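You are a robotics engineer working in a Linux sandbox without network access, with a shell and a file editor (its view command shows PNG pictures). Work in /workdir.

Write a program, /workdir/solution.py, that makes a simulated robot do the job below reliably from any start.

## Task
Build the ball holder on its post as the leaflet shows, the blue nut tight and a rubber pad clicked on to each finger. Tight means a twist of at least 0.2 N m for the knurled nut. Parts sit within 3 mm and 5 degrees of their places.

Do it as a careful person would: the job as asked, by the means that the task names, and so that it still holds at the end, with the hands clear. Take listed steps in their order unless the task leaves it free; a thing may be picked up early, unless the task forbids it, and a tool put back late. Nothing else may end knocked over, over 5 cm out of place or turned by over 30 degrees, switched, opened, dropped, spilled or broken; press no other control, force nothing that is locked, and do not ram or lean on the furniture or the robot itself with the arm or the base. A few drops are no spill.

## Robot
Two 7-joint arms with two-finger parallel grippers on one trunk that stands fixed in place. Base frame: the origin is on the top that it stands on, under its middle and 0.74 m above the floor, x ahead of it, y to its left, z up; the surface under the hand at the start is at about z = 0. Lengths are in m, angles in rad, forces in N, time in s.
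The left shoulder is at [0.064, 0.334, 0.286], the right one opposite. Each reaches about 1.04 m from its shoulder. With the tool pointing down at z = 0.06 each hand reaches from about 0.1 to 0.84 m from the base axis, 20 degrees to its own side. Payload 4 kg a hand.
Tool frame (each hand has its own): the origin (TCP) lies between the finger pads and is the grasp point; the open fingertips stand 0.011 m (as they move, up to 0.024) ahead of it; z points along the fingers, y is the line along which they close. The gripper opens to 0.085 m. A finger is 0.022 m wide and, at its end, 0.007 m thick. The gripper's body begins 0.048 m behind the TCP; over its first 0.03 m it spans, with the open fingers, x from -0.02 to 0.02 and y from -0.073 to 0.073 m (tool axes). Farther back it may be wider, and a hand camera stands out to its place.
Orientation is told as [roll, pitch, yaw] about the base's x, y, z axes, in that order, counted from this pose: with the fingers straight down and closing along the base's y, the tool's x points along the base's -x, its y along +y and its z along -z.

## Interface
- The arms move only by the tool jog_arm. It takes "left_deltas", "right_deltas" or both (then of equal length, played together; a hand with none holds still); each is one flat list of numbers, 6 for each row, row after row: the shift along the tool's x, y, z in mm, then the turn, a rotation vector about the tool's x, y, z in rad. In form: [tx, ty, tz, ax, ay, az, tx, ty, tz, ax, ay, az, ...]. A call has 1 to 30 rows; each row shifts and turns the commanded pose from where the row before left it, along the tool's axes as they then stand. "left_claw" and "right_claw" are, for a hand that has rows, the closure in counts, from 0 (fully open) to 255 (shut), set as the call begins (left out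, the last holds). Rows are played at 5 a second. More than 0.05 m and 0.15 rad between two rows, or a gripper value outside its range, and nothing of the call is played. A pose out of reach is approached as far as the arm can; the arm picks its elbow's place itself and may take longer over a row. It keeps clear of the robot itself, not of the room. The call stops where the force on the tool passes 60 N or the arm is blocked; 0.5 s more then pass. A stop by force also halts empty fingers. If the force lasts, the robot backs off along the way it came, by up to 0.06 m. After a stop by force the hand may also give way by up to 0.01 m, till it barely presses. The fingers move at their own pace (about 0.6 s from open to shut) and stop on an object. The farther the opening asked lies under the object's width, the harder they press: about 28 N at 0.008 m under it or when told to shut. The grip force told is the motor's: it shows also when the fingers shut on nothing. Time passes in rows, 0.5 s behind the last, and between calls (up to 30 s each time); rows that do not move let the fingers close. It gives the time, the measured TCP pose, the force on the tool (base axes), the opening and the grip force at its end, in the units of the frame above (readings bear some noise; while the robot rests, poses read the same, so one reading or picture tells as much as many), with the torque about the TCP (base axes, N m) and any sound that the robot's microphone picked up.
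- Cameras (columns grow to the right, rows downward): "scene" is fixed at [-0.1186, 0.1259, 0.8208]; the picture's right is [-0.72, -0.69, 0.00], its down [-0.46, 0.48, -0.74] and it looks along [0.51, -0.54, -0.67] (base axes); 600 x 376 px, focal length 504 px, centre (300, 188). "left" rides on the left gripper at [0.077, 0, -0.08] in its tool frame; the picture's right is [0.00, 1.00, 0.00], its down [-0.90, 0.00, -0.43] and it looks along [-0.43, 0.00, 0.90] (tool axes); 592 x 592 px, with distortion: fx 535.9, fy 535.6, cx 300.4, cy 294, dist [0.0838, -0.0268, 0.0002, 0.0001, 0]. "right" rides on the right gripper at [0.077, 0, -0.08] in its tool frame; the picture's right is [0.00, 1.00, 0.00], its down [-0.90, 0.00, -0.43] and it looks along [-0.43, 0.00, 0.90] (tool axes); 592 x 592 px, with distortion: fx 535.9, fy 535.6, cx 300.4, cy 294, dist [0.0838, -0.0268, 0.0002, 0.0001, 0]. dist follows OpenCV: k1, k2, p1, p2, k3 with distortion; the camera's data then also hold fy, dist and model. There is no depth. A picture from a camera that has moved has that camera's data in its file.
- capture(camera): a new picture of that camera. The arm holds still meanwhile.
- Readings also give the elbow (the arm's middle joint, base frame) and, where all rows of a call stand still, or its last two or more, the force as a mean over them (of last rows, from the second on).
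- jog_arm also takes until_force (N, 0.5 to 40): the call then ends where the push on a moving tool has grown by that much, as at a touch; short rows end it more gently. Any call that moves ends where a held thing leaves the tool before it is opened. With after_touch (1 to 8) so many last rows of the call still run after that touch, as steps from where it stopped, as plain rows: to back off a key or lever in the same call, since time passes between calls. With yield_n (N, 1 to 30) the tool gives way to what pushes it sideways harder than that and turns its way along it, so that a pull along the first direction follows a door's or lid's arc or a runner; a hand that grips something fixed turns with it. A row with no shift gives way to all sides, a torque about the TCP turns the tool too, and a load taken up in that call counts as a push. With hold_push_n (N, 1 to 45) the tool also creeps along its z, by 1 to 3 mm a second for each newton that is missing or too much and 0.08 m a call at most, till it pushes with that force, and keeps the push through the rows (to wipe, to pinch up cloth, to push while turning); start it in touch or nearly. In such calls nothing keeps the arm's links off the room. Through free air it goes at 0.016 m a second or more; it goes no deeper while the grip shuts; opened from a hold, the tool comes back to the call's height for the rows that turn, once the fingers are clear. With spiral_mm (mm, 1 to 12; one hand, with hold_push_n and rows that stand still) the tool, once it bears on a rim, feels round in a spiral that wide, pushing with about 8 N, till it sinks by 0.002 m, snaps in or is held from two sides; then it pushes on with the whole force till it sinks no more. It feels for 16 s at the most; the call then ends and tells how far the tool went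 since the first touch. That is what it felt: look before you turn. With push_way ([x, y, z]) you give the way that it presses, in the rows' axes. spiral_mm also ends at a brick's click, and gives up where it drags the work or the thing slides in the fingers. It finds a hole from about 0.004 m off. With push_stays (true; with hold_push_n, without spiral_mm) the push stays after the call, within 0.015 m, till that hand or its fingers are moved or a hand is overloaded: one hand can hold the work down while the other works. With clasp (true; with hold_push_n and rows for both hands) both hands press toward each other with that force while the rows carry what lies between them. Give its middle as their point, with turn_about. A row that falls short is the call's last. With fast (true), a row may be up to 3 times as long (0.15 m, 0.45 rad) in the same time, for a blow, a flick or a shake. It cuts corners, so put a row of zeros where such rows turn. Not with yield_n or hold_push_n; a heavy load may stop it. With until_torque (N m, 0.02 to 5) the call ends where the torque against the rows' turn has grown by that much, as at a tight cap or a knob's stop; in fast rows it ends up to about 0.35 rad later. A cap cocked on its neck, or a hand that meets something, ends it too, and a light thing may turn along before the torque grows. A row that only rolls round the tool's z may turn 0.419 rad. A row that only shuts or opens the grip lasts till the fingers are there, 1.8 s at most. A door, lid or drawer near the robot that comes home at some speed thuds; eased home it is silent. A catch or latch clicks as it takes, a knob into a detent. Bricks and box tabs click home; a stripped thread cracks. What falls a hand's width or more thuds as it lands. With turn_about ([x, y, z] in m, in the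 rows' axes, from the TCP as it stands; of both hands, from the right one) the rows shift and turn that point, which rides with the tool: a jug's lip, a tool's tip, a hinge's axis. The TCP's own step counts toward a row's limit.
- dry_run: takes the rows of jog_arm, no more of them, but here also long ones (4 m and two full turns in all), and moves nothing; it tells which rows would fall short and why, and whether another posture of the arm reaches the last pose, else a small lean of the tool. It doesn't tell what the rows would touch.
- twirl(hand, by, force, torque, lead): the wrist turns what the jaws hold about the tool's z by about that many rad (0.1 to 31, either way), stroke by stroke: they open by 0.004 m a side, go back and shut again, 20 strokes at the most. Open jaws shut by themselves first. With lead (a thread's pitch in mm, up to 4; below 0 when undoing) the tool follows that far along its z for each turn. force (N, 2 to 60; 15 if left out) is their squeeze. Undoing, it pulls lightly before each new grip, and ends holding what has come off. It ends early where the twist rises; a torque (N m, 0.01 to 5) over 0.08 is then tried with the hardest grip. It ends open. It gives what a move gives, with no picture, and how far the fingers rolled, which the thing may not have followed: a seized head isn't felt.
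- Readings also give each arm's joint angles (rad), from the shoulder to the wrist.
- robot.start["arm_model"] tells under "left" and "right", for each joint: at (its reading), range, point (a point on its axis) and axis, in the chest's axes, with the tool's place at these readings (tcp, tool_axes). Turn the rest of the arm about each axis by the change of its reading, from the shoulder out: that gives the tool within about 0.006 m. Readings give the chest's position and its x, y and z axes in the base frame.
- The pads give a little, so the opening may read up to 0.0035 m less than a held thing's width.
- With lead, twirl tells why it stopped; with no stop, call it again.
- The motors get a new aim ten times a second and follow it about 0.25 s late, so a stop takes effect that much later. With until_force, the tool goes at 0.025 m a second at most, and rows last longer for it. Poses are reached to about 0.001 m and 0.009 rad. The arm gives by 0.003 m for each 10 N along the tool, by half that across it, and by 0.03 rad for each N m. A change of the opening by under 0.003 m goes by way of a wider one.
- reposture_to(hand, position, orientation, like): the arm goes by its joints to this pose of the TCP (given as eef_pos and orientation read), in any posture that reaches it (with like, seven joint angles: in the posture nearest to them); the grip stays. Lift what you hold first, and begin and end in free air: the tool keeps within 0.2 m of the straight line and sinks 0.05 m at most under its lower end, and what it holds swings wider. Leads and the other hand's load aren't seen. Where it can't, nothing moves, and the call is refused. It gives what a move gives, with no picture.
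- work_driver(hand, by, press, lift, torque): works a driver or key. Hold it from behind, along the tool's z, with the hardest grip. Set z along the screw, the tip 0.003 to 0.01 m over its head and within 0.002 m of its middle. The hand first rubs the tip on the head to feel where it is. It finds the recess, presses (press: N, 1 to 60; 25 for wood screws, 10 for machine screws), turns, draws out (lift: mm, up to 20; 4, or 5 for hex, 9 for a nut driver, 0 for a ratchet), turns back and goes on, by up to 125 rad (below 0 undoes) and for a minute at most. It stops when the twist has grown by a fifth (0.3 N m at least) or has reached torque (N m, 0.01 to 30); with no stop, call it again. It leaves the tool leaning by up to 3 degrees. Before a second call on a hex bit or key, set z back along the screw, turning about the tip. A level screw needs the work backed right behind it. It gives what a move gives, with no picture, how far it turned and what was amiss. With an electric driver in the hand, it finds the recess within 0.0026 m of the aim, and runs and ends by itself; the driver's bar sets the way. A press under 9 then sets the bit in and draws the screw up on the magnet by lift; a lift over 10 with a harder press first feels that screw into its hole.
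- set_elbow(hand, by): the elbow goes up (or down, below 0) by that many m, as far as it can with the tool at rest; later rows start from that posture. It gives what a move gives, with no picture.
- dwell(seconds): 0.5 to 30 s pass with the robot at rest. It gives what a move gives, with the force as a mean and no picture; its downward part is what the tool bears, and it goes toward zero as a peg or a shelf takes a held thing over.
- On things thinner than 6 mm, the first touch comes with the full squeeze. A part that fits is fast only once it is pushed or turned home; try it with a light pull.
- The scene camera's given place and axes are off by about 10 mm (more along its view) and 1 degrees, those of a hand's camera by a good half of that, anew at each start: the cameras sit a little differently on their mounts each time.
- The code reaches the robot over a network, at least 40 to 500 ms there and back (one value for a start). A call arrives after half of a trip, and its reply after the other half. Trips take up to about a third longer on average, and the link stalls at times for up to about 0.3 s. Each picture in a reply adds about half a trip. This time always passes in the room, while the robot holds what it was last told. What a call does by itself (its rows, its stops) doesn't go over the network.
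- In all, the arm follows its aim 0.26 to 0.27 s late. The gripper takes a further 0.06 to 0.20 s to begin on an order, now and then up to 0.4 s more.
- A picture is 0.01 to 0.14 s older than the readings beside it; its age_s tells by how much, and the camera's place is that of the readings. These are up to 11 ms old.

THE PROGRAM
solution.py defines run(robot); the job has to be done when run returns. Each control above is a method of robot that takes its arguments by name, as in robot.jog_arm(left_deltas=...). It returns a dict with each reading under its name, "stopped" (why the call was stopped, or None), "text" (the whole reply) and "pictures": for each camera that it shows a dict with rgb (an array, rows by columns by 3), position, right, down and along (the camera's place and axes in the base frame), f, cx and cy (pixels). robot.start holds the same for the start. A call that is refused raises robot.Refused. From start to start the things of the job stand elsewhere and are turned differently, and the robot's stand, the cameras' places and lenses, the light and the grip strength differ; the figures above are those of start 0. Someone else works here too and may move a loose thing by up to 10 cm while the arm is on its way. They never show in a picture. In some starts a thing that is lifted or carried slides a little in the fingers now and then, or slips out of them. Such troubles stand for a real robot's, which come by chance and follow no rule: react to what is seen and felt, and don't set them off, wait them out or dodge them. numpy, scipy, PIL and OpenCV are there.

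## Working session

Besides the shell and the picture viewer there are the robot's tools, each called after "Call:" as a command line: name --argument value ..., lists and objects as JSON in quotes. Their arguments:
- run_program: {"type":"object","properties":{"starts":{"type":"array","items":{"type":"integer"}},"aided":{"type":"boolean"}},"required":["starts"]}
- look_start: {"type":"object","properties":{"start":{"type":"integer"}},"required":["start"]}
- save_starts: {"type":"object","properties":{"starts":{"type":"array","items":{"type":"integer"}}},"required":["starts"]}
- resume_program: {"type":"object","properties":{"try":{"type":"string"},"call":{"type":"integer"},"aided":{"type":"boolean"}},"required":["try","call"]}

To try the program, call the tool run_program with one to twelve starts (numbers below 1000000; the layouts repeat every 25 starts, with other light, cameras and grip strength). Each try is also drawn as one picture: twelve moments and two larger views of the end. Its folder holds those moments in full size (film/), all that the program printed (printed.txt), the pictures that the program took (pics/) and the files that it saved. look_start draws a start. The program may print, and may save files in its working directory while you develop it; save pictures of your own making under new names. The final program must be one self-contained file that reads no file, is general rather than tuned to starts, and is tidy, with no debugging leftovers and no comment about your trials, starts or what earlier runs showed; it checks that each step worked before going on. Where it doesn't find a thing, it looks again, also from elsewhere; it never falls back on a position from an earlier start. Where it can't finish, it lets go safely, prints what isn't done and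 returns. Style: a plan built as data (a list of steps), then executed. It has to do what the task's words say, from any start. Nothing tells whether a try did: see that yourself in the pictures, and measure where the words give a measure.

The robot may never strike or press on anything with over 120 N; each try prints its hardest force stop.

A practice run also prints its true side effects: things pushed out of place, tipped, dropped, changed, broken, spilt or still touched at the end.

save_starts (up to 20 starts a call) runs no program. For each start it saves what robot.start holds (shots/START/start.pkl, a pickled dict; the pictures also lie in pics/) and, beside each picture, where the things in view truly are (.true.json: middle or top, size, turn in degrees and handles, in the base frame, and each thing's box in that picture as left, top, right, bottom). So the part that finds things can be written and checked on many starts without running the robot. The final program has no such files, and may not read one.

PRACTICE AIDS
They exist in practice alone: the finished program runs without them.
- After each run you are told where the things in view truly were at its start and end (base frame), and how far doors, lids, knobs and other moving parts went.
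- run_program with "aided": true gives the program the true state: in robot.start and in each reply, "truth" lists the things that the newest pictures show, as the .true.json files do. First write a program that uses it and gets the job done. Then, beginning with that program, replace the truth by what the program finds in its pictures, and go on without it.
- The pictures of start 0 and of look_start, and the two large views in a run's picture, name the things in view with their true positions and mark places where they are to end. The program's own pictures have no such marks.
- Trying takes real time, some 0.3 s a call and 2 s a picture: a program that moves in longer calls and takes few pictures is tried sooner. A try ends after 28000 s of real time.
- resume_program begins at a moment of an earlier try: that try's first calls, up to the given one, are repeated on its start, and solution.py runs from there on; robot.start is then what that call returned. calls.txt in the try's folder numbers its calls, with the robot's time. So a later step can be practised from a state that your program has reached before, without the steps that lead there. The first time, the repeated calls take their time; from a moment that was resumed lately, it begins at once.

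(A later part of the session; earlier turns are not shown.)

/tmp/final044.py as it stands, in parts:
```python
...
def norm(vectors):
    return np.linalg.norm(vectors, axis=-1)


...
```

Call:
run_program --starts '[281,276,277,279,283,285,289,291,294,298]'

```text
start 281: the program ran to its end; ended at 1889 s after 806 calls; force stops 0; side effects: none; picture: runs/044_start281/film.png
truly, at the start (base frame, m): holder hub middle [0.287, 0.218, 0.013], turned 146.0 degrees; holder finger middle [0.178, 0.143, 0.009], turned -56.0 degrees; holder finger middle [0.458, -0.099, 0.01], turned 155.0 degrees; holder finger middle [0.169, -0.064, 0.01], turned -162.0 degrees; holder finger middle [0.266, -0.423, 0.01], turned -113.0 degrees; holder finger middle [0.307, -0.2, 0.009], turned -25.0 degrees; holder finger middle [0.183, -0.142, 0.011], turned -92.0 degrees; clamp disc middle [0.157, -0.023, 0.004], turned -111.0 degrees; knurled nut middle [0.362, -0.041, 0.008], turned 9.0 degrees; rubber pad middle [0.192, -0.23, 0.009], turned -85.0 degrees; rubber pad middle [0.37, -0.122, 0.009], turned 32.0 degrees; rubber pad middle [0.263, -0.036, 0.009], turned -22.0 degrees; rubber pad middle [0.382, -0.221, 0.009], turned -96.0 degrees; rubber pad middle [0.143, -0.247, 0.009], turned -58.0 degrees; rubber pad middle [0.249, -0.224, 0.009], turned 37.0 degrees; leaflet middle [0.612, -0.238, 0.133], turned -90.0 degrees
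truly, at the end (base frame, m): holder hub middle [0.265, -0.13, 0.047], turned 150.0 degrees; holder finger middle [0.31, -0.157, 0.078], turned -30.0 degrees; holder finger middle [0.22, -0.104, 0.078], turned 150.0 degrees; holder finger middle [0.22, -0.157, 0.078], turned -149.0 degrees; holder finger middle [0.265, -0.182, 0.079], turned -91.0 degrees; holder finger middle [0.266, -0.078, 0.078], turned 89.0 degrees; holder finger middle [0.31, -0.105, 0.078], turned 29.0 degrees; clamp disc middle [0.264, -0.13, 0.072], turned -98.0 degrees; knurled nut middle [0.265, -0.13, 0.083], turned -95.0 degrees; rubber pad middle [0.264, -0.21, 0.115], turned -89.0 degrees; rubber pad middle [0.335, -0.091, 0.114], turned 124.0 degrees; rubber pad middle [0.266, -0.05, 0.114], turned -58.0 degrees; rubber pad middle [0.334, -0.171, 0.114], turned -96.0 degrees; rubber pad middle [0.196, -0.09, 0.114], turned -48.0 degrees; rubber pad middle [0.196, -0.171, 0.114], turned 73.0 degrees; parts bin middle [0.592, 0.365, 0.063], turned -92.0 degrees
The ball holder is built.

start 276: the program ran to its end; ended at 1705 s after 715 calls; force stops 0; side effects: none; picture: runs/044_start276/film.png
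truly, at the start (base frame, m): holder hub middle [0.288, 0.136, 0.013], turned -113.0 degrees; holder finger middle [0.106, 0.115, 0.009], turned 87.0 degrees; holder finger middle [0.349, 0.38, 0.01], turned 129.0 degrees; holder finger middle [0.131, -0.011, 0.01], turned -128.0 degrees; holder finger middle [0.488, 0.079, 0.009], turned -147.0 degrees; holder finger middle [0.236, 0.026, 0.011], turned 171.0 degrees; holder finger middle [0.489, -0.198, 0.009], turned -85.0 degrees; clamp disc middle [0.164, -0.194, 0.004], turned -160.0 degrees; knurled nut middle [0.254, -0.117, 0.008], turned -87.0 degrees; rubber pad middle [0.113, 0.268, 0.009], turned -131.0 degrees; rubber pad middle [0.218, 0.198, 0.009], turned 87.0 degrees; rubber pad middle [0.261, 0.22, 0.009], turned 64.0 degrees; rubber pad middle [0.31, -0.284, 0.009], turned -10.0 degrees; rubber pad middle [0.364, -0.314, 0.009], turned -170.0 degrees; rubber pad middle [0.444, -0.03, 0.009], turned 128.0 degrees; finger stand middle [0.39, -0.195, 0.011], turned -90.0 degrees
truly, at the end (base frame, m): holder hub middle [0.315, 0.02, 0.047], turned -90.0 degrees; holder finger middle [0.27, -0.006, 0.079], turned -150.0 degrees; holder finger middle [0.27, 0.047, 0.078], turned 149.0 degrees; holder finger middle [0.315, 0.072, 0.078], turned 90.0 degrees; holder finger middle [0.36, 0.046, 0.078], turned 30.0 degrees; holder finger middle [0.36, -0.006, 0.078], turned -30.0 degrees; holder finger middle [0.315, -0.032, 0.078], turned -90.0 degrees; clamp disc middle [0.315, 0.02, 0.072], turned -129.0 degrees; knurled nut middle [0.315, 0.02, 0.083], turned -169.0 degrees; rubber pad middle [0.245, 0.061, 0.114], turned -167.0 degrees; rubber pad middle [0.315, 0.1, 0.114], turned 60.0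 degrees; rubber pad middle [0.384, 0.06, 0.114], turned 32.0 degrees; rubber pad middle [0.315, -0.06, 0.114], turned 11.0 degrees; rubber pad middle [0.246, -0.019, 0.115], turned -120.0 degrees; rubber pad middle [0.384, -0.02, 0.114], turned 143.0 degrees; air coupling middle [0.37, 0.52, 0.024], turned -90.0 degrees
The ball holder is built.

start 277: the program ran to its end; ended at 1280 s after 644 calls; force stops 0; side effects: none; picture: runs/044_start277/film.png
truly, at the start (base frame, m): holder hub middle [0.482, 0.133, 0.013], turned -76.0 degrees; holder finger middle [0.35, 0.282, 0.03], turned -23.0 degrees; holder finger middle [0.463, -0.002, 0.009], turned 168.0 degrees; holder finger middle [0.192, -0.092, 0.01], turned 38.0 degrees; holder finger middle [0.469, -0.099, 0.01], turned 32.0 degrees; holder finger middle [0.381, -0.4, 0.009], turned 152.0 degrees; holder finger middle [0.282, -0.204, 0.009], turned 164.0 degrees; clamp disc middle [0.193, 0.002, 0.004], turned -22.0 degrees; knurled nut middle [0.295, -0.063, 0.008], turned 29.0 degrees; rubber pad middle [0.34, 0.113, 0.009], turned 46.0 degrees; rubber pad middle [0.12, 0.078, 0.009], turned 178.0 degrees; rubber pad middle [0.137, 0.184, 0.009], turned -52.0 degrees; rubber pad middle [0.287, 0.119, 0.009], turned 124.0 degrees; rubber pad middle [0.461, -0.216, 0.009], turned 160.0 degrees; rubber pad middle [0.22, -0.306, 0.009], turned -163.0 degrees; finger stand middle [0.367, 0.232, 0.011], turned -103.0 degrees
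truly, at the end (base frame, m): holder hub middle [0.315, 0.02, 0.047], turned -90.0 degrees; holder finger middle [0.27, 0.046, 0.078], turned 149.0 degrees; holder finger middle [0.36, -0.006, 0.079], turned -29.0 degrees; holder finger middle [0.36, 0.046, 0.078], turned 30.0 degrees; holder finger middle [0.27, -0.007, 0.078], turned -149.0 degrees; holder finger middle [0.314, 0.072, 0.078], turned 91.0 degrees; holder finger middle [0.316, -0.032, 0.078], turned -89.0 degrees; clamp disc middle [0.315, 0.02, 0.072], turned -44.0 degrees; knurled nut middle [0.315, 0.02, 0.083], turned -45.0 degrees; rubber pad middle [0.384, -0.019, 0.115], turned 5.0 degrees; rubber pad middle [0.246, 0.061, 0.114], turned 149.0 degrees; rubber pad middle [0.384, 0.061, 0.114], turned -94.0 degrees; rubber pad middle [0.314, 0.1, 0.114], turned 134.0 degrees; rubber pad middle [0.316, -0.06, 0.114], turned -174.0 degrees; rubber pad middle [0.246, -0.021, 0.114], turned -138.0 degrees; air coupling middle [0.37, 0.52, 0.024], turned -90.0 degrees
The ball holder is built.

start 279: the program ran to its end; ended at 1719 s after 724 calls; force stops 0; side effects: none; picture: runs/044_start279/film.png
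truly, at the start (base frame, m): holder hub middle [0.108, 0.046, 0.013], turned 39.0 degrees; holder finger middle [0.46, 0.067, 0.009], turned -122.0 degrees; holder finger middle [0.227, 0.214, 0.01], turned 174.0 degrees; holder finger middle [0.26, 0.094, 0.011], turned 117.0 degrees; holder finger middle [0.177, -0.301, 0.01], turned 89.0 degrees; holder finger middle [0.518, -0.287, 0.009], turned -99.0 degrees; holder finger middle [0.5, -0.156, 0.009], turned 98.0 degrees; clamp disc middle [0.402, -0.064, 0.004], turned -149.0 degrees; knurled nut middle [0.312, -0.269, 0.008], turned -145.0 degrees; rubber pad middle [0.182, 0.083, 0.009], turned 74.0 degrees; rubber pad middle [0.143, 0.244, 0.009], turned -12.0 degrees; rubber pad middle [0.185, 0.337, 0.009], turned 52.0 degrees; rubber pad middle [0.26, -0.299, 0.009], turned -40.0 degrees; rubber pad middle [0.323, -0.062, 0.009], turned 154.0 degrees; rubber pad middle [0.129, -0.176, 0.009], turned 67.0 degrees; finger stand middle [0.39, -0.195, 0.011], turned -90.0 degrees
truly, at the end (base frame, m): holder hub middle [0.315, 0.02, 0.047], turned 90.0 degrees; holder finger middle [0.315, -0.032, 0.078], turned -90.0 degrees; holder finger middle [0.269, -0.006, 0.079], turned -150.0 degrees; holder finger middle [0.36, -0.007, 0.078], turned -31.0 degrees; holder finger middle [0.315, 0.072, 0.078], turned 90.0 degrees; holder finger middle [0.27, 0.047, 0.078], turned 149.0 degrees; holder finger middle [0.36, 0.046, 0.078], turned 30.0 degrees; clamp disc middle [0.315, 0.02, 0.072], turned -159.0 degrees; knurled nut middle [0.315, 0.02, 0.083], turned 155.0 degrees; rubber pad middle [0.246, 0.061, 0.114], turned 52.0 degrees; rubber pad middle [0.316, 0.1, 0.114], turned -56.0 degrees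; rubber pad middle [0.384, 0.06, 0.114], turned 27.0 degrees; rubber pad middle [0.384, -0.021, 0.114], turned -17.0 degrees; rubber pad middle [0.315, -0.06, 0.114], turned 130.0 degrees; rubber pad middle [0.245, -0.019, 0.115], turned 100.0 degrees; sight tube middle [0.288, 0.529, 0.038], turned 180.0 degrees
The ball holder is built.

start 283: the program ran to its end; ended at 1681 s after 804 calls; force stops 0; side effects: none; picture: runs/044_start283/film.png
truly, at the start (base frame, m): holder hub middle [0.411, -0.506, 0.013], turned 150.0 degrees; holder finger middle [0.437, -0.122, 0.01], turned -153.0 degrees; holder finger middle [0.157, -0.49, 0.01], turned -120.0 degrees; holder finger middle [0.265, -0.266, 0.01], turned -115.0 degrees; holder finger middle [0.37, -0.754, 0.01], turned 23.0 degrees; holder finger middle [0.48, -0.514, 0.009], turned 99.0 degrees; holder finger middle [0.491, -0.636, 0.009], turned -69.0 degrees; clamp disc middle [0.091, -0.653, 0.004], turned -46.0 degrees; knurled nut middle [0.188, -0.379, 0.008], turned -64.0 degrees; rubber pad middle [0.318, -0.352, 0.009], turned 111.0 degrees; rubber pad middle [0.497, -0.283, 0.009], turned 170.0 degrees; rubber pad middle [0.475, -0.426, 0.009], turned 118.0 degrees; rubber pad middle [0.179, -0.738, 0.009], turned 78.0 degrees; rubber pad middle [0.204, -0.575, 0.009], turned 66.0 degrees; rubber pad middle [0.446, -0.712, 0.009], turned 96.0 degrees; air coupling middle [0.37, 0.02, 0.024], turned -90.0 degrees
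truly, at the end (base frame, m): holder hub middle [0.315, -0.48, 0.047], turned 148.0 degrees; holder finger middle [0.314, -0.532, 0.078], turned -91.0 degrees; holder finger middle [0.269, -0.505, 0.078], turned -151.0 degrees; holder finger middle [0.27, -0.453, 0.078], turned 148.0 degrees; holder finger middle [0.361, -0.456, 0.079], turned 28.0 degrees; holder finger middle [0.359, -0.508, 0.078], turned -33.0 degrees; holder finger middle [0.317, -0.428, 0.078], turned 88.0 degrees; clamp disc middle [0.315, -0.481, 0.072], turned 25.0 degrees; knurled nut middle [0.315, -0.48, 0.083], turned -1.0 degrees; rubber pad middle [0.385, -0.443, 0.115], turned 39.0 degrees; rubber pad middle [0.317, -0.4, 0.114], turned 135.0 degrees; rubber pad middle [0.383, -0.523, 0.114], turned 106.0 degrees; rubber pad middle [0.246, -0.438, 0.114], turned -11.0 degrees; rubber pad middle [0.313, -0.56, 0.114], turned 88.0 degrees; rubber pad middle [0.245, -0.518, 0.114], turned 96.0 degrees; relief valve middle [0.37, 0.12, 0.027], turned -90.0 degrees
The ball holder is built.

start 285: the program ran to its end; ended at 1542 s after 768 calls; force stops 0; side effects: none; picture: runs/044_start285/film.png
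truly, at the start (base frame, m): holder hub middle [0.432, -0.524, 0.013], turned 173.0 degrees; holder finger middle [0.408, -0.397, 0.009], turned -42.0 degrees; holder finger middle [0.415, -0.099, 0.01], turned -67.0 degrees; holder finger middle [0.319, -0.395, 0.01], turned -145.0 degrees; holder finger middle [0.303, -0.692, 0.009], turned -60.0 degrees; clamp disc middle [0.216, -0.407, 0.004], turned -71.0 degrees; knurled nut middle [0.505, -0.539, 0.008], turned 13.0 degrees; rubber pad middle [0.53, -0.324, 0.009], turned -1.0 degrees; rubber pad middle [0.468, -0.186, 0.009], turned -99.0 degrees; rubber pad middle [0.176, -0.291, 0.009], turned -35.0 degrees; rubber pad middle [0.265, -0.608, 0.009], turned 53.0 degrees; rubber pad middle [0.497, -0.584, 0.009], turned 72.0 degrees; rubber pad middle [0.394, -0.59, 0.009], turned -125.0 degrees; air coupling middle [0.37, 0.02, 0.024], turned -90.0 degrees; test gauge middle [0.37, 0.07, 0.026], turned -90.0 degrees; leaflet middle [0.656, -0.468, 0.133], turned -91.0 degrees
truly, at the end (base frame, m): holder hub middle [0.315, -0.48, 0.047], turned 149.0 degrees; holder finger middle [0.36, -0.454, 0.078], turned 29.0 degrees; holder finger middle [0.36, -0.507, 0.078], turned -31.0 degrees; holder finger middle [0.27, -0.453, 0.078], turned 149.0 degrees; holder finger middle [0.27, -0.506, 0.079], turned -150.0 degrees; holder finger middle [0.315, -0.532, 0.078], turned -90.0 degrees; holder finger middle [0.316, -0.428, 0.078], turned 89.0 degrees; clamp disc middle [0.315, -0.48, 0.072], turned -160.0 degrees; knurled nut middle [0.315, -0.48, 0.083], turned -88.0 degrees; rubber pad middle [0.385, -0.441, 0.114], turned -11.0 degrees; rubber pad middle [0.316, -0.4, 0.114], turned -130.0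 degrees; rubber pad middle [0.245, -0.438, 0.114], turned -58.0 degrees; rubber pad middle [0.315, -0.56, 0.114], turned 72.0 degrees; rubber pad middle [0.383, -0.521, 0.114], turned 61.0 degrees; rubber pad middle [0.246, -0.519, 0.115], turned -110.0 degrees; relief valve middle [0.37, 0.12, 0.027], turned -90.0 degrees
The ball holder is built.

start 289: the program ran to its end; ended at 1582 s after 691 calls; force stops 0; side effects: none; picture: runs/044_start289/film.png
truly, at the start (base frame, m): holder hub middle [0.398, -0.369, 0.013], turned -124.0 degrees; holder finger middle [0.461, -0.259, 0.009], turned 100.0 degrees; holder finger middle [0.302, -0.135, 0.01], turned 36.0 degrees; holder finger middle [0.153, -0.456, 0.01], turned 9.0 degrees; holder finger middle [0.218, -0.353, 0.009], turned -142.0 degrees; holder finger middle [0.455, -0.676, 0.009], turned 110.0 degrees; holder finger middle [0.398, -0.559, 0.009], turned 60.0 degrees; clamp disc middle [0.462, -0.828, 0.004], turned 105.0 degrees; knurled nut middle [0.305, -0.679, 0.008], turned 136.0 degrees; rubber pad middle [0.472, -0.429, 0.009], turned -147.0 degrees; rubber pad middle [0.214, -0.249, 0.009], turned 41.0 degrees; rubber pad middle [0.254, -0.566, 0.009], turned -78.0 degrees; rubber pad middle [0.096, -0.568, 0.009], turned -161.0 degrees; rubber pad middle [0.332, -0.571, 0.009], turned -63.0 degrees; rubber pad middle [0.267, -0.87, 0.009], turned -80.0 degrees; parts bin middle [0.642, 0.015, 0.063], turned -92.0 degrees
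truly, at the end (base frame, m): holder hub middle [0.315, -0.48, 0.047], turned -150.0 degrees; holder finger middle [0.316, -0.428, 0.078], turned 89.0 degrees; holder finger middle [0.27, -0.506, 0.078], turned -149.0 degrees; holder finger middle [0.315, -0.532, 0.078], turned -90.0 degrees; holder finger middle [0.36, -0.507, 0.078], turned -31.0 degrees; holder finger middle [0.36, -0.454, 0.078], turned 29.0 degrees; holder finger middle [0.27, -0.453, 0.079], turned 150.0 degrees; clamp disc middle [0.316, -0.48, 0.072], turned 135.0 degrees; knurled nut middle [0.315, -0.48, 0.083], turned -138.0 degrees; rubber pad middle [0.385, -0.441, 0.114], turned -153.0 degrees; rubber pad middle [0.246, -0.439, 0.115], turned -38.0 degrees; rubber pad middle [0.384, -0.521, 0.114], turned -51.0 degrees; rubber pad middle [0.317, -0.4, 0.114], turned -109.0 degrees; rubber pad middle [0.315, -0.56, 0.114], turned -45.0 degrees; rubber pad middle [0.246, -0.52, 0.114], turned -53.0 degrees; leaflet middle [0.649, 0.34, 0.133], turned -90.0 degrees
The ball holder is built.

start 291: the program ran to its end; ended at 2151 s after 916 calls; force stops 0; side effects: none; picture: runs/044_start291/film.png
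truly, at the start (base frame, m): holder hub middle [0.073, -0.137, 0.013], turned -95.0 degrees; holder finger middle [0.375, -0.204, 0.01], turned -170.0 degrees; holder finger middle [0.399, 0.059, 0.01], turned 131.0 degrees; holder finger middle [0.332, -0.295, 0.01], turned 124.0 degrees; holder finger middle [0.145, -0.228, 0.009], turned -6.0 degrees; holder finger middle [0.244, -0.201, 0.009], turned 44.0 degrees; clamp disc middle [0.054, -0.243, 0.004], turned 7.0 degrees; knurled nut middle [0.345, -0.119, 0.008], turned -51.0 degrees; rubber pad middle [0.126, 0.202, 0.009], turned 121.0 degrees; rubber pad middle [0.264, 0.316, 0.009], turned 98.0 degrees; rubber pad middle [0.091, 0.002, 0.009], turned -70.0 degrees; rubber pad middle [0.439, -0.393, 0.009], turned 168.0 degrees; leaflet middle [0.558, -0.087, 0.133], turned -88.0 degrees; finger stand middle [0.276, -0.29, 0.011], turned -93.0 degrees; parts bin middle [0.54, 0.245, 0.063], turned -88.0 degrees; finger stand middle [0.246, 0.11, 0.011], turned -78.0 degrees
truly, at the end (base frame, m): holder hub middle [0.215, -0.08, 0.047], turned -90.0 degrees; holder finger middle [0.215, -0.132, 0.078], turned -89.0 degrees; holder finger middle [0.26, -0.054, 0.079], turned 30.0 degrees; holder finger middle [0.17, -0.054, 0.078], turned 149.0 degrees; holder finger middle [0.215, -0.028, 0.078], turned 90.0 degrees; holder finger middle [0.26, -0.106, 0.078], turned -29.0 degrees; holder finger middle [0.17, -0.107, 0.078], turned -149.0 degrees; clamp disc middle [0.215, -0.08, 0.072], turned 30.0 degrees; knurled nut middle [0.215, -0.08, 0.083], turned -83.0 degrees; rubber pad middle [0.146, -0.121, 0.114], turned -40.0 degrees; rubber pad middle [0.284, -0.04, 0.115], turned 171.0 degrees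; rubber pad middle [0.146, -0.04, 0.115], turned 104.0 degrees; rubber pad middle [0.215, -0.16, 0.114], turned -104.0 degrees; rubber pad middle [0.285, -0.12, 0.114], turned -135.0 degrees; rubber pad middle [0.215, 0.0, 0.114], turned 25.0 degrees; air coupling middle [0.27, 0.42, 0.024], turned -90.0 degrees
The ball holder is built.

start 294: the program ran to its end; ended at 2280 s after 997 calls; force stops 0; side effects: none; picture: runs/044_start294/film.png
truly, at the start (base frame, m): holder hub middle [0.176, -0.436, 0.013], turned -171.0 degrees; holder finger middle [0.373, -0.428, 0.009], turned -13.0 degrees; holder finger middle [0.425, -0.127, 0.01], turned 60.0 degrees; holder finger middle [0.243, -0.238, 0.01], turned -54.0 degrees; holder finger middle [0.457, -0.871, 0.009], turned 168.0 degrees; holder finger middle [0.451, -0.807, 0.009], turned 17.0 degrees; holder finger middle [0.274, -0.642, 0.009], turned 83.0 degrees; clamp disc middle [0.276, -0.787, 0.004], turned -140.0 degrees; knurled nut middle [0.093, -0.488, 0.008], turned 57.0 degrees; rubber pad middle [0.326, -0.359, 0.009], turned 101.0 degrees; rubber pad middle [0.231, -0.099, 0.009], turned -73.0 degrees; rubber pad middle [0.452, -0.468, 0.009], turned -86.0 degrees; rubber pad middle [0.146, -0.708, 0.009], turned 147.0 degrees; rubber pad middle [0.295, -0.567, 0.009], turned -131.0 degrees; rubber pad middle [0.184, -0.502, 0.009], turned -94.0 degrees; air coupling middle [0.37, 0.02, 0.024], turned -90.0 degrees
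truly, at the end (base frame, m): holder hub middle [0.315, -0.48, 0.047], turned 150.0 degrees; holder finger middle [0.316, -0.428, 0.078], turned 88.0 degrees; holder finger middle [0.36, -0.455, 0.078], turned 28.0 degrees; holder finger middle [0.314, -0.532, 0.079], turned -90.0 degrees; holder finger middle [0.269, -0.506, 0.078], turned -150.0 degrees; holder finger middle [0.27, -0.454, 0.078], turned 150.0 degrees; holder finger middle [0.36, -0.506, 0.078], turned -30.0 degrees; clamp disc middle [0.315, -0.48, 0.072], turned -97.0 degrees; knurled nut middle [0.315, -0.48, 0.083], turned -2.0 degrees; rubber pad middle [0.385, -0.52, 0.114], turned 31.0 degrees; rubber pad middle [0.317, -0.4, 0.114], turned 152.0 degrees; rubber pad middle [0.385, -0.441, 0.114], turned -87.0 degrees; rubber pad middle [0.245, -0.52, 0.114], turned -160.0 degrees; rubber pad middle [0.314, -0.56, 0.115], turned -108.0 degrees; rubber pad middle [0.245, -0.44, 0.114], turned -71.0 degrees; leaflet middle [0.649, 0.34, 0.133], turned -90.0 degrees
The ball holder is built.

start 298: the program ran to its end; ended at 1961 s after 848 calls; force stops 0; side effects: none; picture: runs/044_start298/film.png
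truly, at the start (base frame, m): holder hub middle [0.161, 0.001, 0.013], turned -60.0 degrees; holder finger middle [0.281, 0.317, 0.009], turned -110.0 degrees; holder finger middle [0.12, 0.136, 0.01], turned -29.0 degrees; holder finger middle [0.388, 0.406, 0.01], turned -78.0 degrees; holder finger middle [0.253, 0.066, 0.009], turned 105.0 degrees; holder finger middle [0.395, -0.257, 0.01], turned 103.0 degrees; holder finger middle [0.193, -0.129, 0.009], turned 89.0 degrees; clamp disc middle [0.416, 0.082, 0.004], turned -57.0 degrees; rubber pad middle [0.216, 0.163, 0.009], turned -79.0 degrees; rubber pad middle [0.237, 0.429, 0.009], turned -77.0 degrees; rubber pad middle [0.423, -0.059, 0.009], turned 69.0 degrees; rubber pad middle [0.427, 0.016, 0.009], turned 115.0 degrees; rubber pad middle [0.293, -0.067, 0.009], turned 78.0 degrees; parts bin middle [0.642, 0.515, 0.063], turned -92.0 degrees; parts bin middle [0.64, 0.345, 0.063], turned -88.0 degrees; leaflet middle [0.612, -0.018, 0.133], turned -75.0 degrees
truly, at the end (base frame, m): holder hub middle [0.315, 0.02, 0.047], turned -29.0 degrees; holder finger middle [0.27, -0.007, 0.078], turned -149.0 degrees; holder finger middle [0.36, -0.006, 0.078], turned -29.0 degrees; holder finger middle [0.314, 0.072, 0.078], turned 91.0 degrees; holder finger middle [0.36, 0.046, 0.078], turned 30.0 degrees; holder finger middle [0.27, 0.045, 0.078], turned 151.0 degrees; holder finger middle [0.316, -0.032, 0.079], turned -89.0 degrees; clamp disc middle [0.315, 0.02, 0.072], turned -89.0 degrees; knurled nut middle [0.315, 0.02, 0.083], turned -132.0 degrees; rubber pad middle [0.314, 0.1, 0.115], turned -84.0 degrees; rubber pad middle [0.384, 0.06, 0.115], turned -21.0 degrees; rubber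 pad middle [0.245, 0.059, 0.114], turned -176.0 degrees; rubber pad middle [0.385, -0.019, 0.114], turned 61.0 degrees; rubber pad middle [0.246, -0.021, 0.115], turned 114.0 degrees; rubber pad middle [0.316, -0.06, 0.115], turned 100.0 degrees; sight tube middle [0.288, 0.529, 0.038], turned 180.0 degrees
The ball holder is built.
```

```bash
cd /workdir && cmp solution.py /tmp/final044.py && cmp solution.py runs/044_start281/solution.py && echo "solution.py is the tested file"; grep -n "open(\|pickle\|truth\|log(" solution.py; python - <<'EOF'
import numpy as np, glob
from PIL import Image, ImageDraw
runs=sorted(glob.glob('runs/044_start*'))
sheet=Image.new('RGB',(4*400,3*250))
for i,r in enumerate(runs):
    im=Image.open(r+'/film.png').crop((960,400,1280,600)).resize((400,250),Image.LANCZOS)
    ImageDraw.Draw(im).text((330,4),r[-3:],fill=(255,255,0)); sheet.paste(im,(i%4*400,i//4*250))
sheet.save('ends044.png')
D={281:((265,-130),150,[(264,-210),(335,-91),(266,-50),(334,-171),(196,-90),(196,-171)],[-30,150,-149,-91,89,29]),
276:((315,20),-90,[(245,61),(315,100),(384,60),(315,-60),(246,-19),(384,-20)],[-150,149,90,30,-30,-90]),
277:((315,20),-90,[(384,-19),(246,61),(384,61),(314,100),(316,-60),(246,-21)],[149,-29,30,-149,91,-89]),
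279:((315,20),90,[(246,61),(316,100),(384,60),(384,-21),(315,-60),(245,-19)],[-90,-150,-31,90,149,30]),
283:((315,-480),148,[(385,-443),(317,-400),(383,-523),(246,-438),(313,-560),(245,-518)],[-91,-151,148,28,-33,88]),
285:((315,-480),149,[(385,-441),(316,-400),(245,-438),(315,-560),(383,-521),(246,-519)],[29,-31,149,-150,-90,89]),
289:((315,-480),-150,[(385,-441),(246,-439),(384,-521),(317,-400),(315,-560),(246,-520)],[89,-149,-90,-31,29,150]),
291:((215,-80),-90,[(146,-121),(284,-40),(146,-40),(215,-160),(285,-120),(215,0)],[-89,30,149,90,-29,-149]),
294:((315,-480),150,[(385,-520),(317,-400),(385,-441),(245,-520),(314,-560),(245,-440)],[88,28,-90,-150,150,-30]),
298:((315,20),-29,[(314,100),(384,60),(245,59),(385,-19),(246,-21),(316,-60)],[-149,-29,91,30,151,-89])}
for s,(c,h,p,f) in D.items():
    def worst(y):
        a=np.radians(y+60*np.arange(6)); n=np.array(c)+80*np.c_[np.cos(a),np.sin(a)]
        return max(np.linalg.norm(n-q,axis=1).min() for q in p)
    print(s,'pad off: by post %.1f mm, by hub %.1f mm; finger off %d deg'%(worst(30),worst(h),max(abs((x%60)-30) for x in f)))
EOF
for d in runs/044_*; do echo $d set_elbow $(grep -c set_elbow $d/calls.txt); done
```

```text
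solution.py is the tested file
494:        tone = np.log(cv2.GaussianBlur(self.rgb, (0, 0), 0.7) + 4) @ TONE_MIX.T
570:    strength, contrast = gaussian_filter1d(([np.log(colours + 6), colours] * cues[:, None]).sum(-1), 1.6, order=1) * 2
281 pad off: by post 1.2 mm, by hub 1.2 mm; finger off 1 deg
276 pad off: by post 1.2 mm, by hub 1.2 mm; finger off 1 deg
277 pad off: by post 1.0 mm, by hub 1.0 mm; finger off 1 deg
279 pad off: by post 1.2 mm, by hub 1.2 mm; finger off 1 deg
283 pad off: by post 3.3 mm, by hub 1.2 mm; finger off 3 deg
285 pad off: by post 2.1 mm, by hub 1.6 mm; finger off 1 deg
289 pad off: by post 2.0 mm, by hub 2.0 mm; finger off 1 deg
291 pad off: by post 1.0 mm, by hub 1.0 mm; finger off 1 deg
294 pad off: by post 2.0 mm, by hub 2.0 mm; finger off 2 deg
298 pad off: by post 1.2 mm, by hub 1.3 mm; finger off 1 deg
runs/044_start276 set_elbow 2
runs/044_start277 set_elbow 0
runs/044_start279 set_elbow 11
runs/044_start281 set_elbow 0
runs/044_start283 set_elbow 0
runs/044_start285 set_elbow 0
runs/044_start289 set_elbow 0
runs/044_start291 set_elbow 0
runs/044_start294 set_elbow 0
runs/044_start298 set_elbow 0
```

View /workdir/ends044.png

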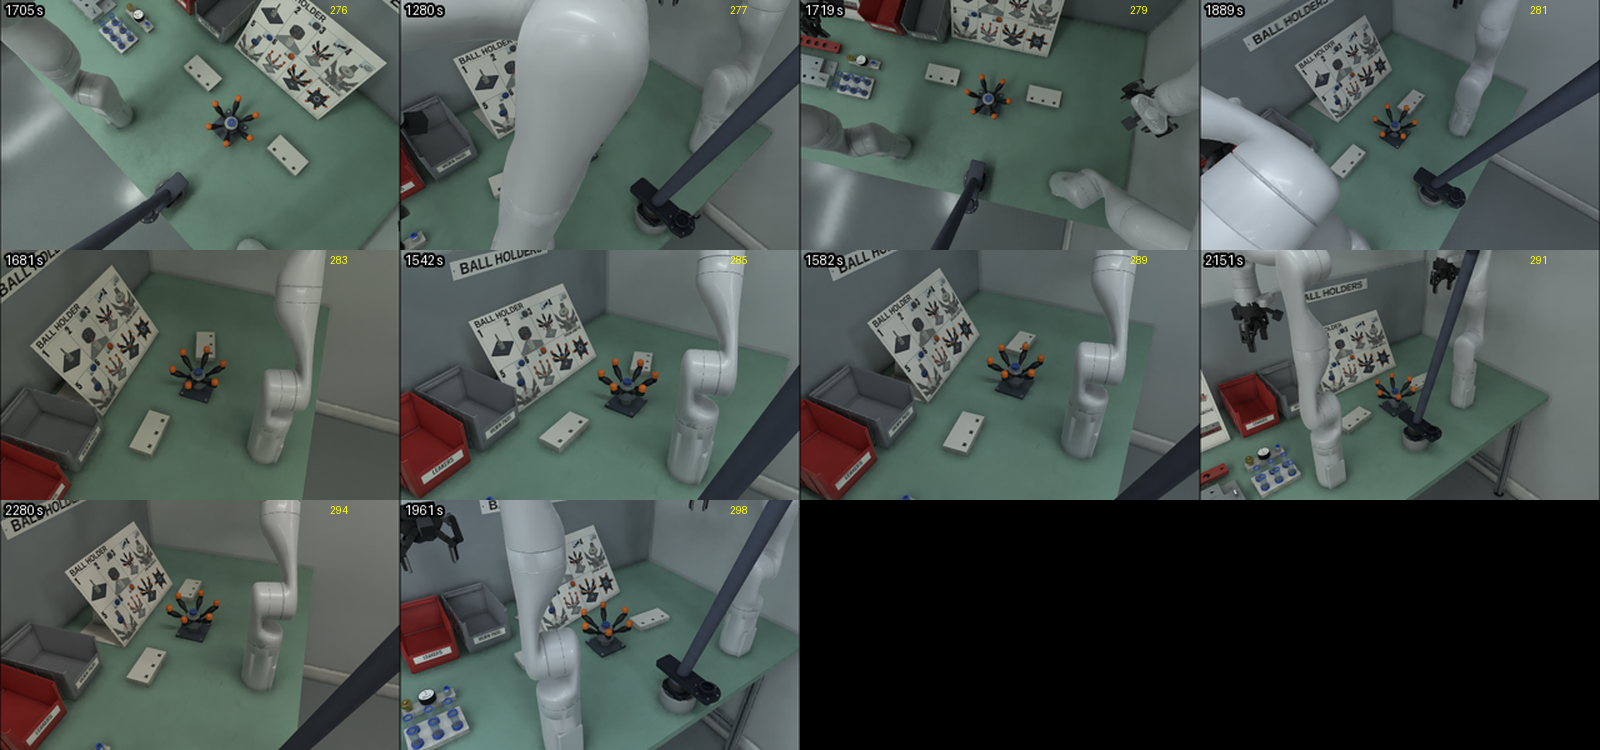

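View /workdir/runs/044_start283/film.png

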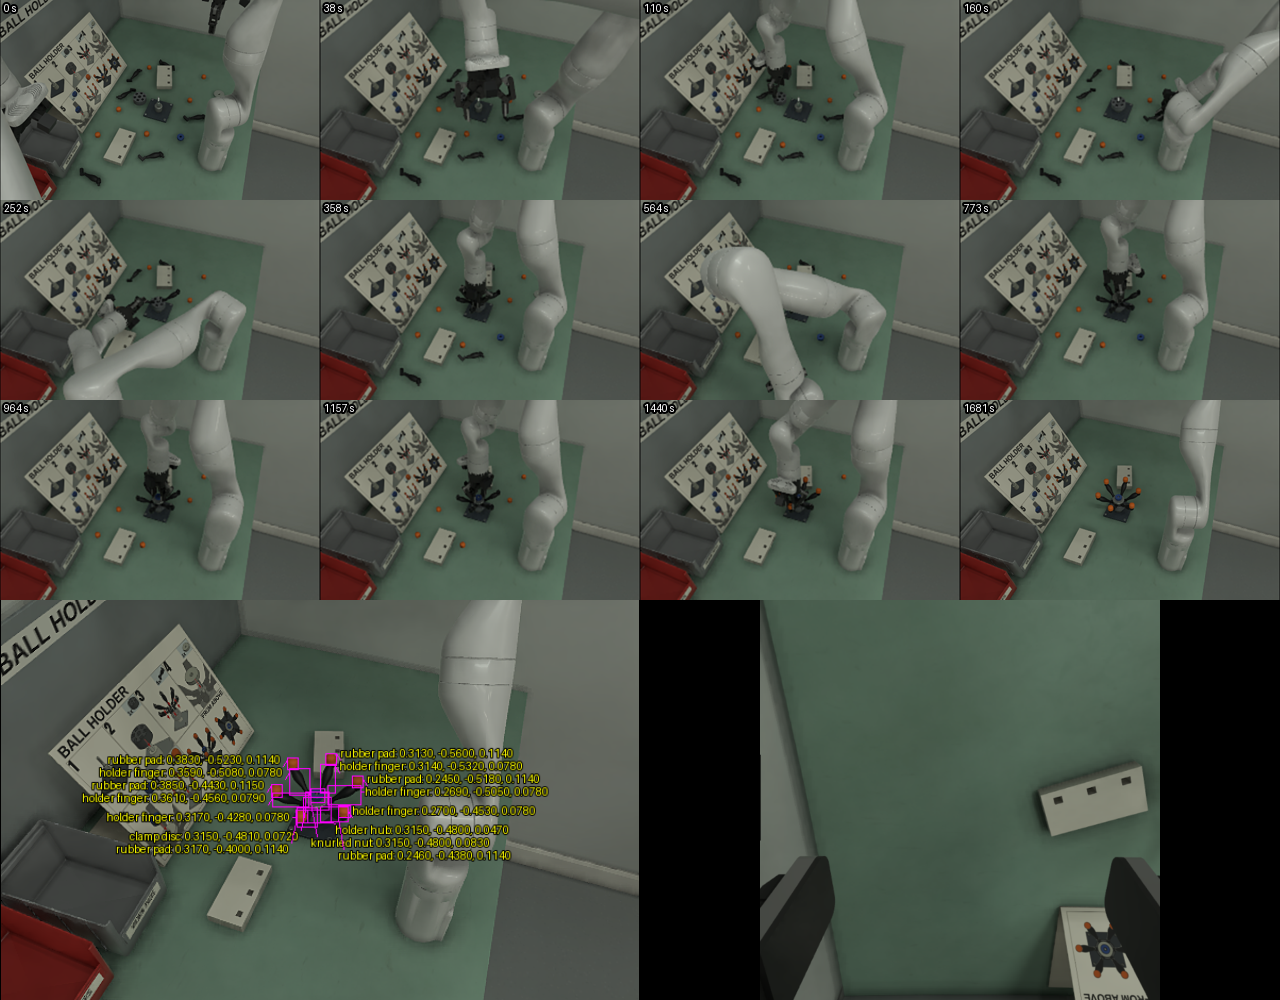

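```bash
cd /workdir && grep -n "set_elbow" runs/044_start279/calls.txt | cut -d: -f2 | tr '\n' ';'; echo; grep twirl runs/044_start279/calls.txt | sed -n '1p;$p'; cmp solution.py /tmp/final044.py && echo unchanged
```

```text
3 5.9 s set_elbow;396 962.8 s set_elbow;399 969.0 s set_elbow;400 971.1 s set_elbow;401 973.0 s set_elbow;402 974.8 s set_elbow;403 976.5 s set_elbow;404 978.4 s set_elbow;405 980.2 s set_elbow;406 982.2 s set_elbow;407 984.0 s set_elbow;
473 1102.6 s twirl
535 1351.0 s twirl
unchanged
```

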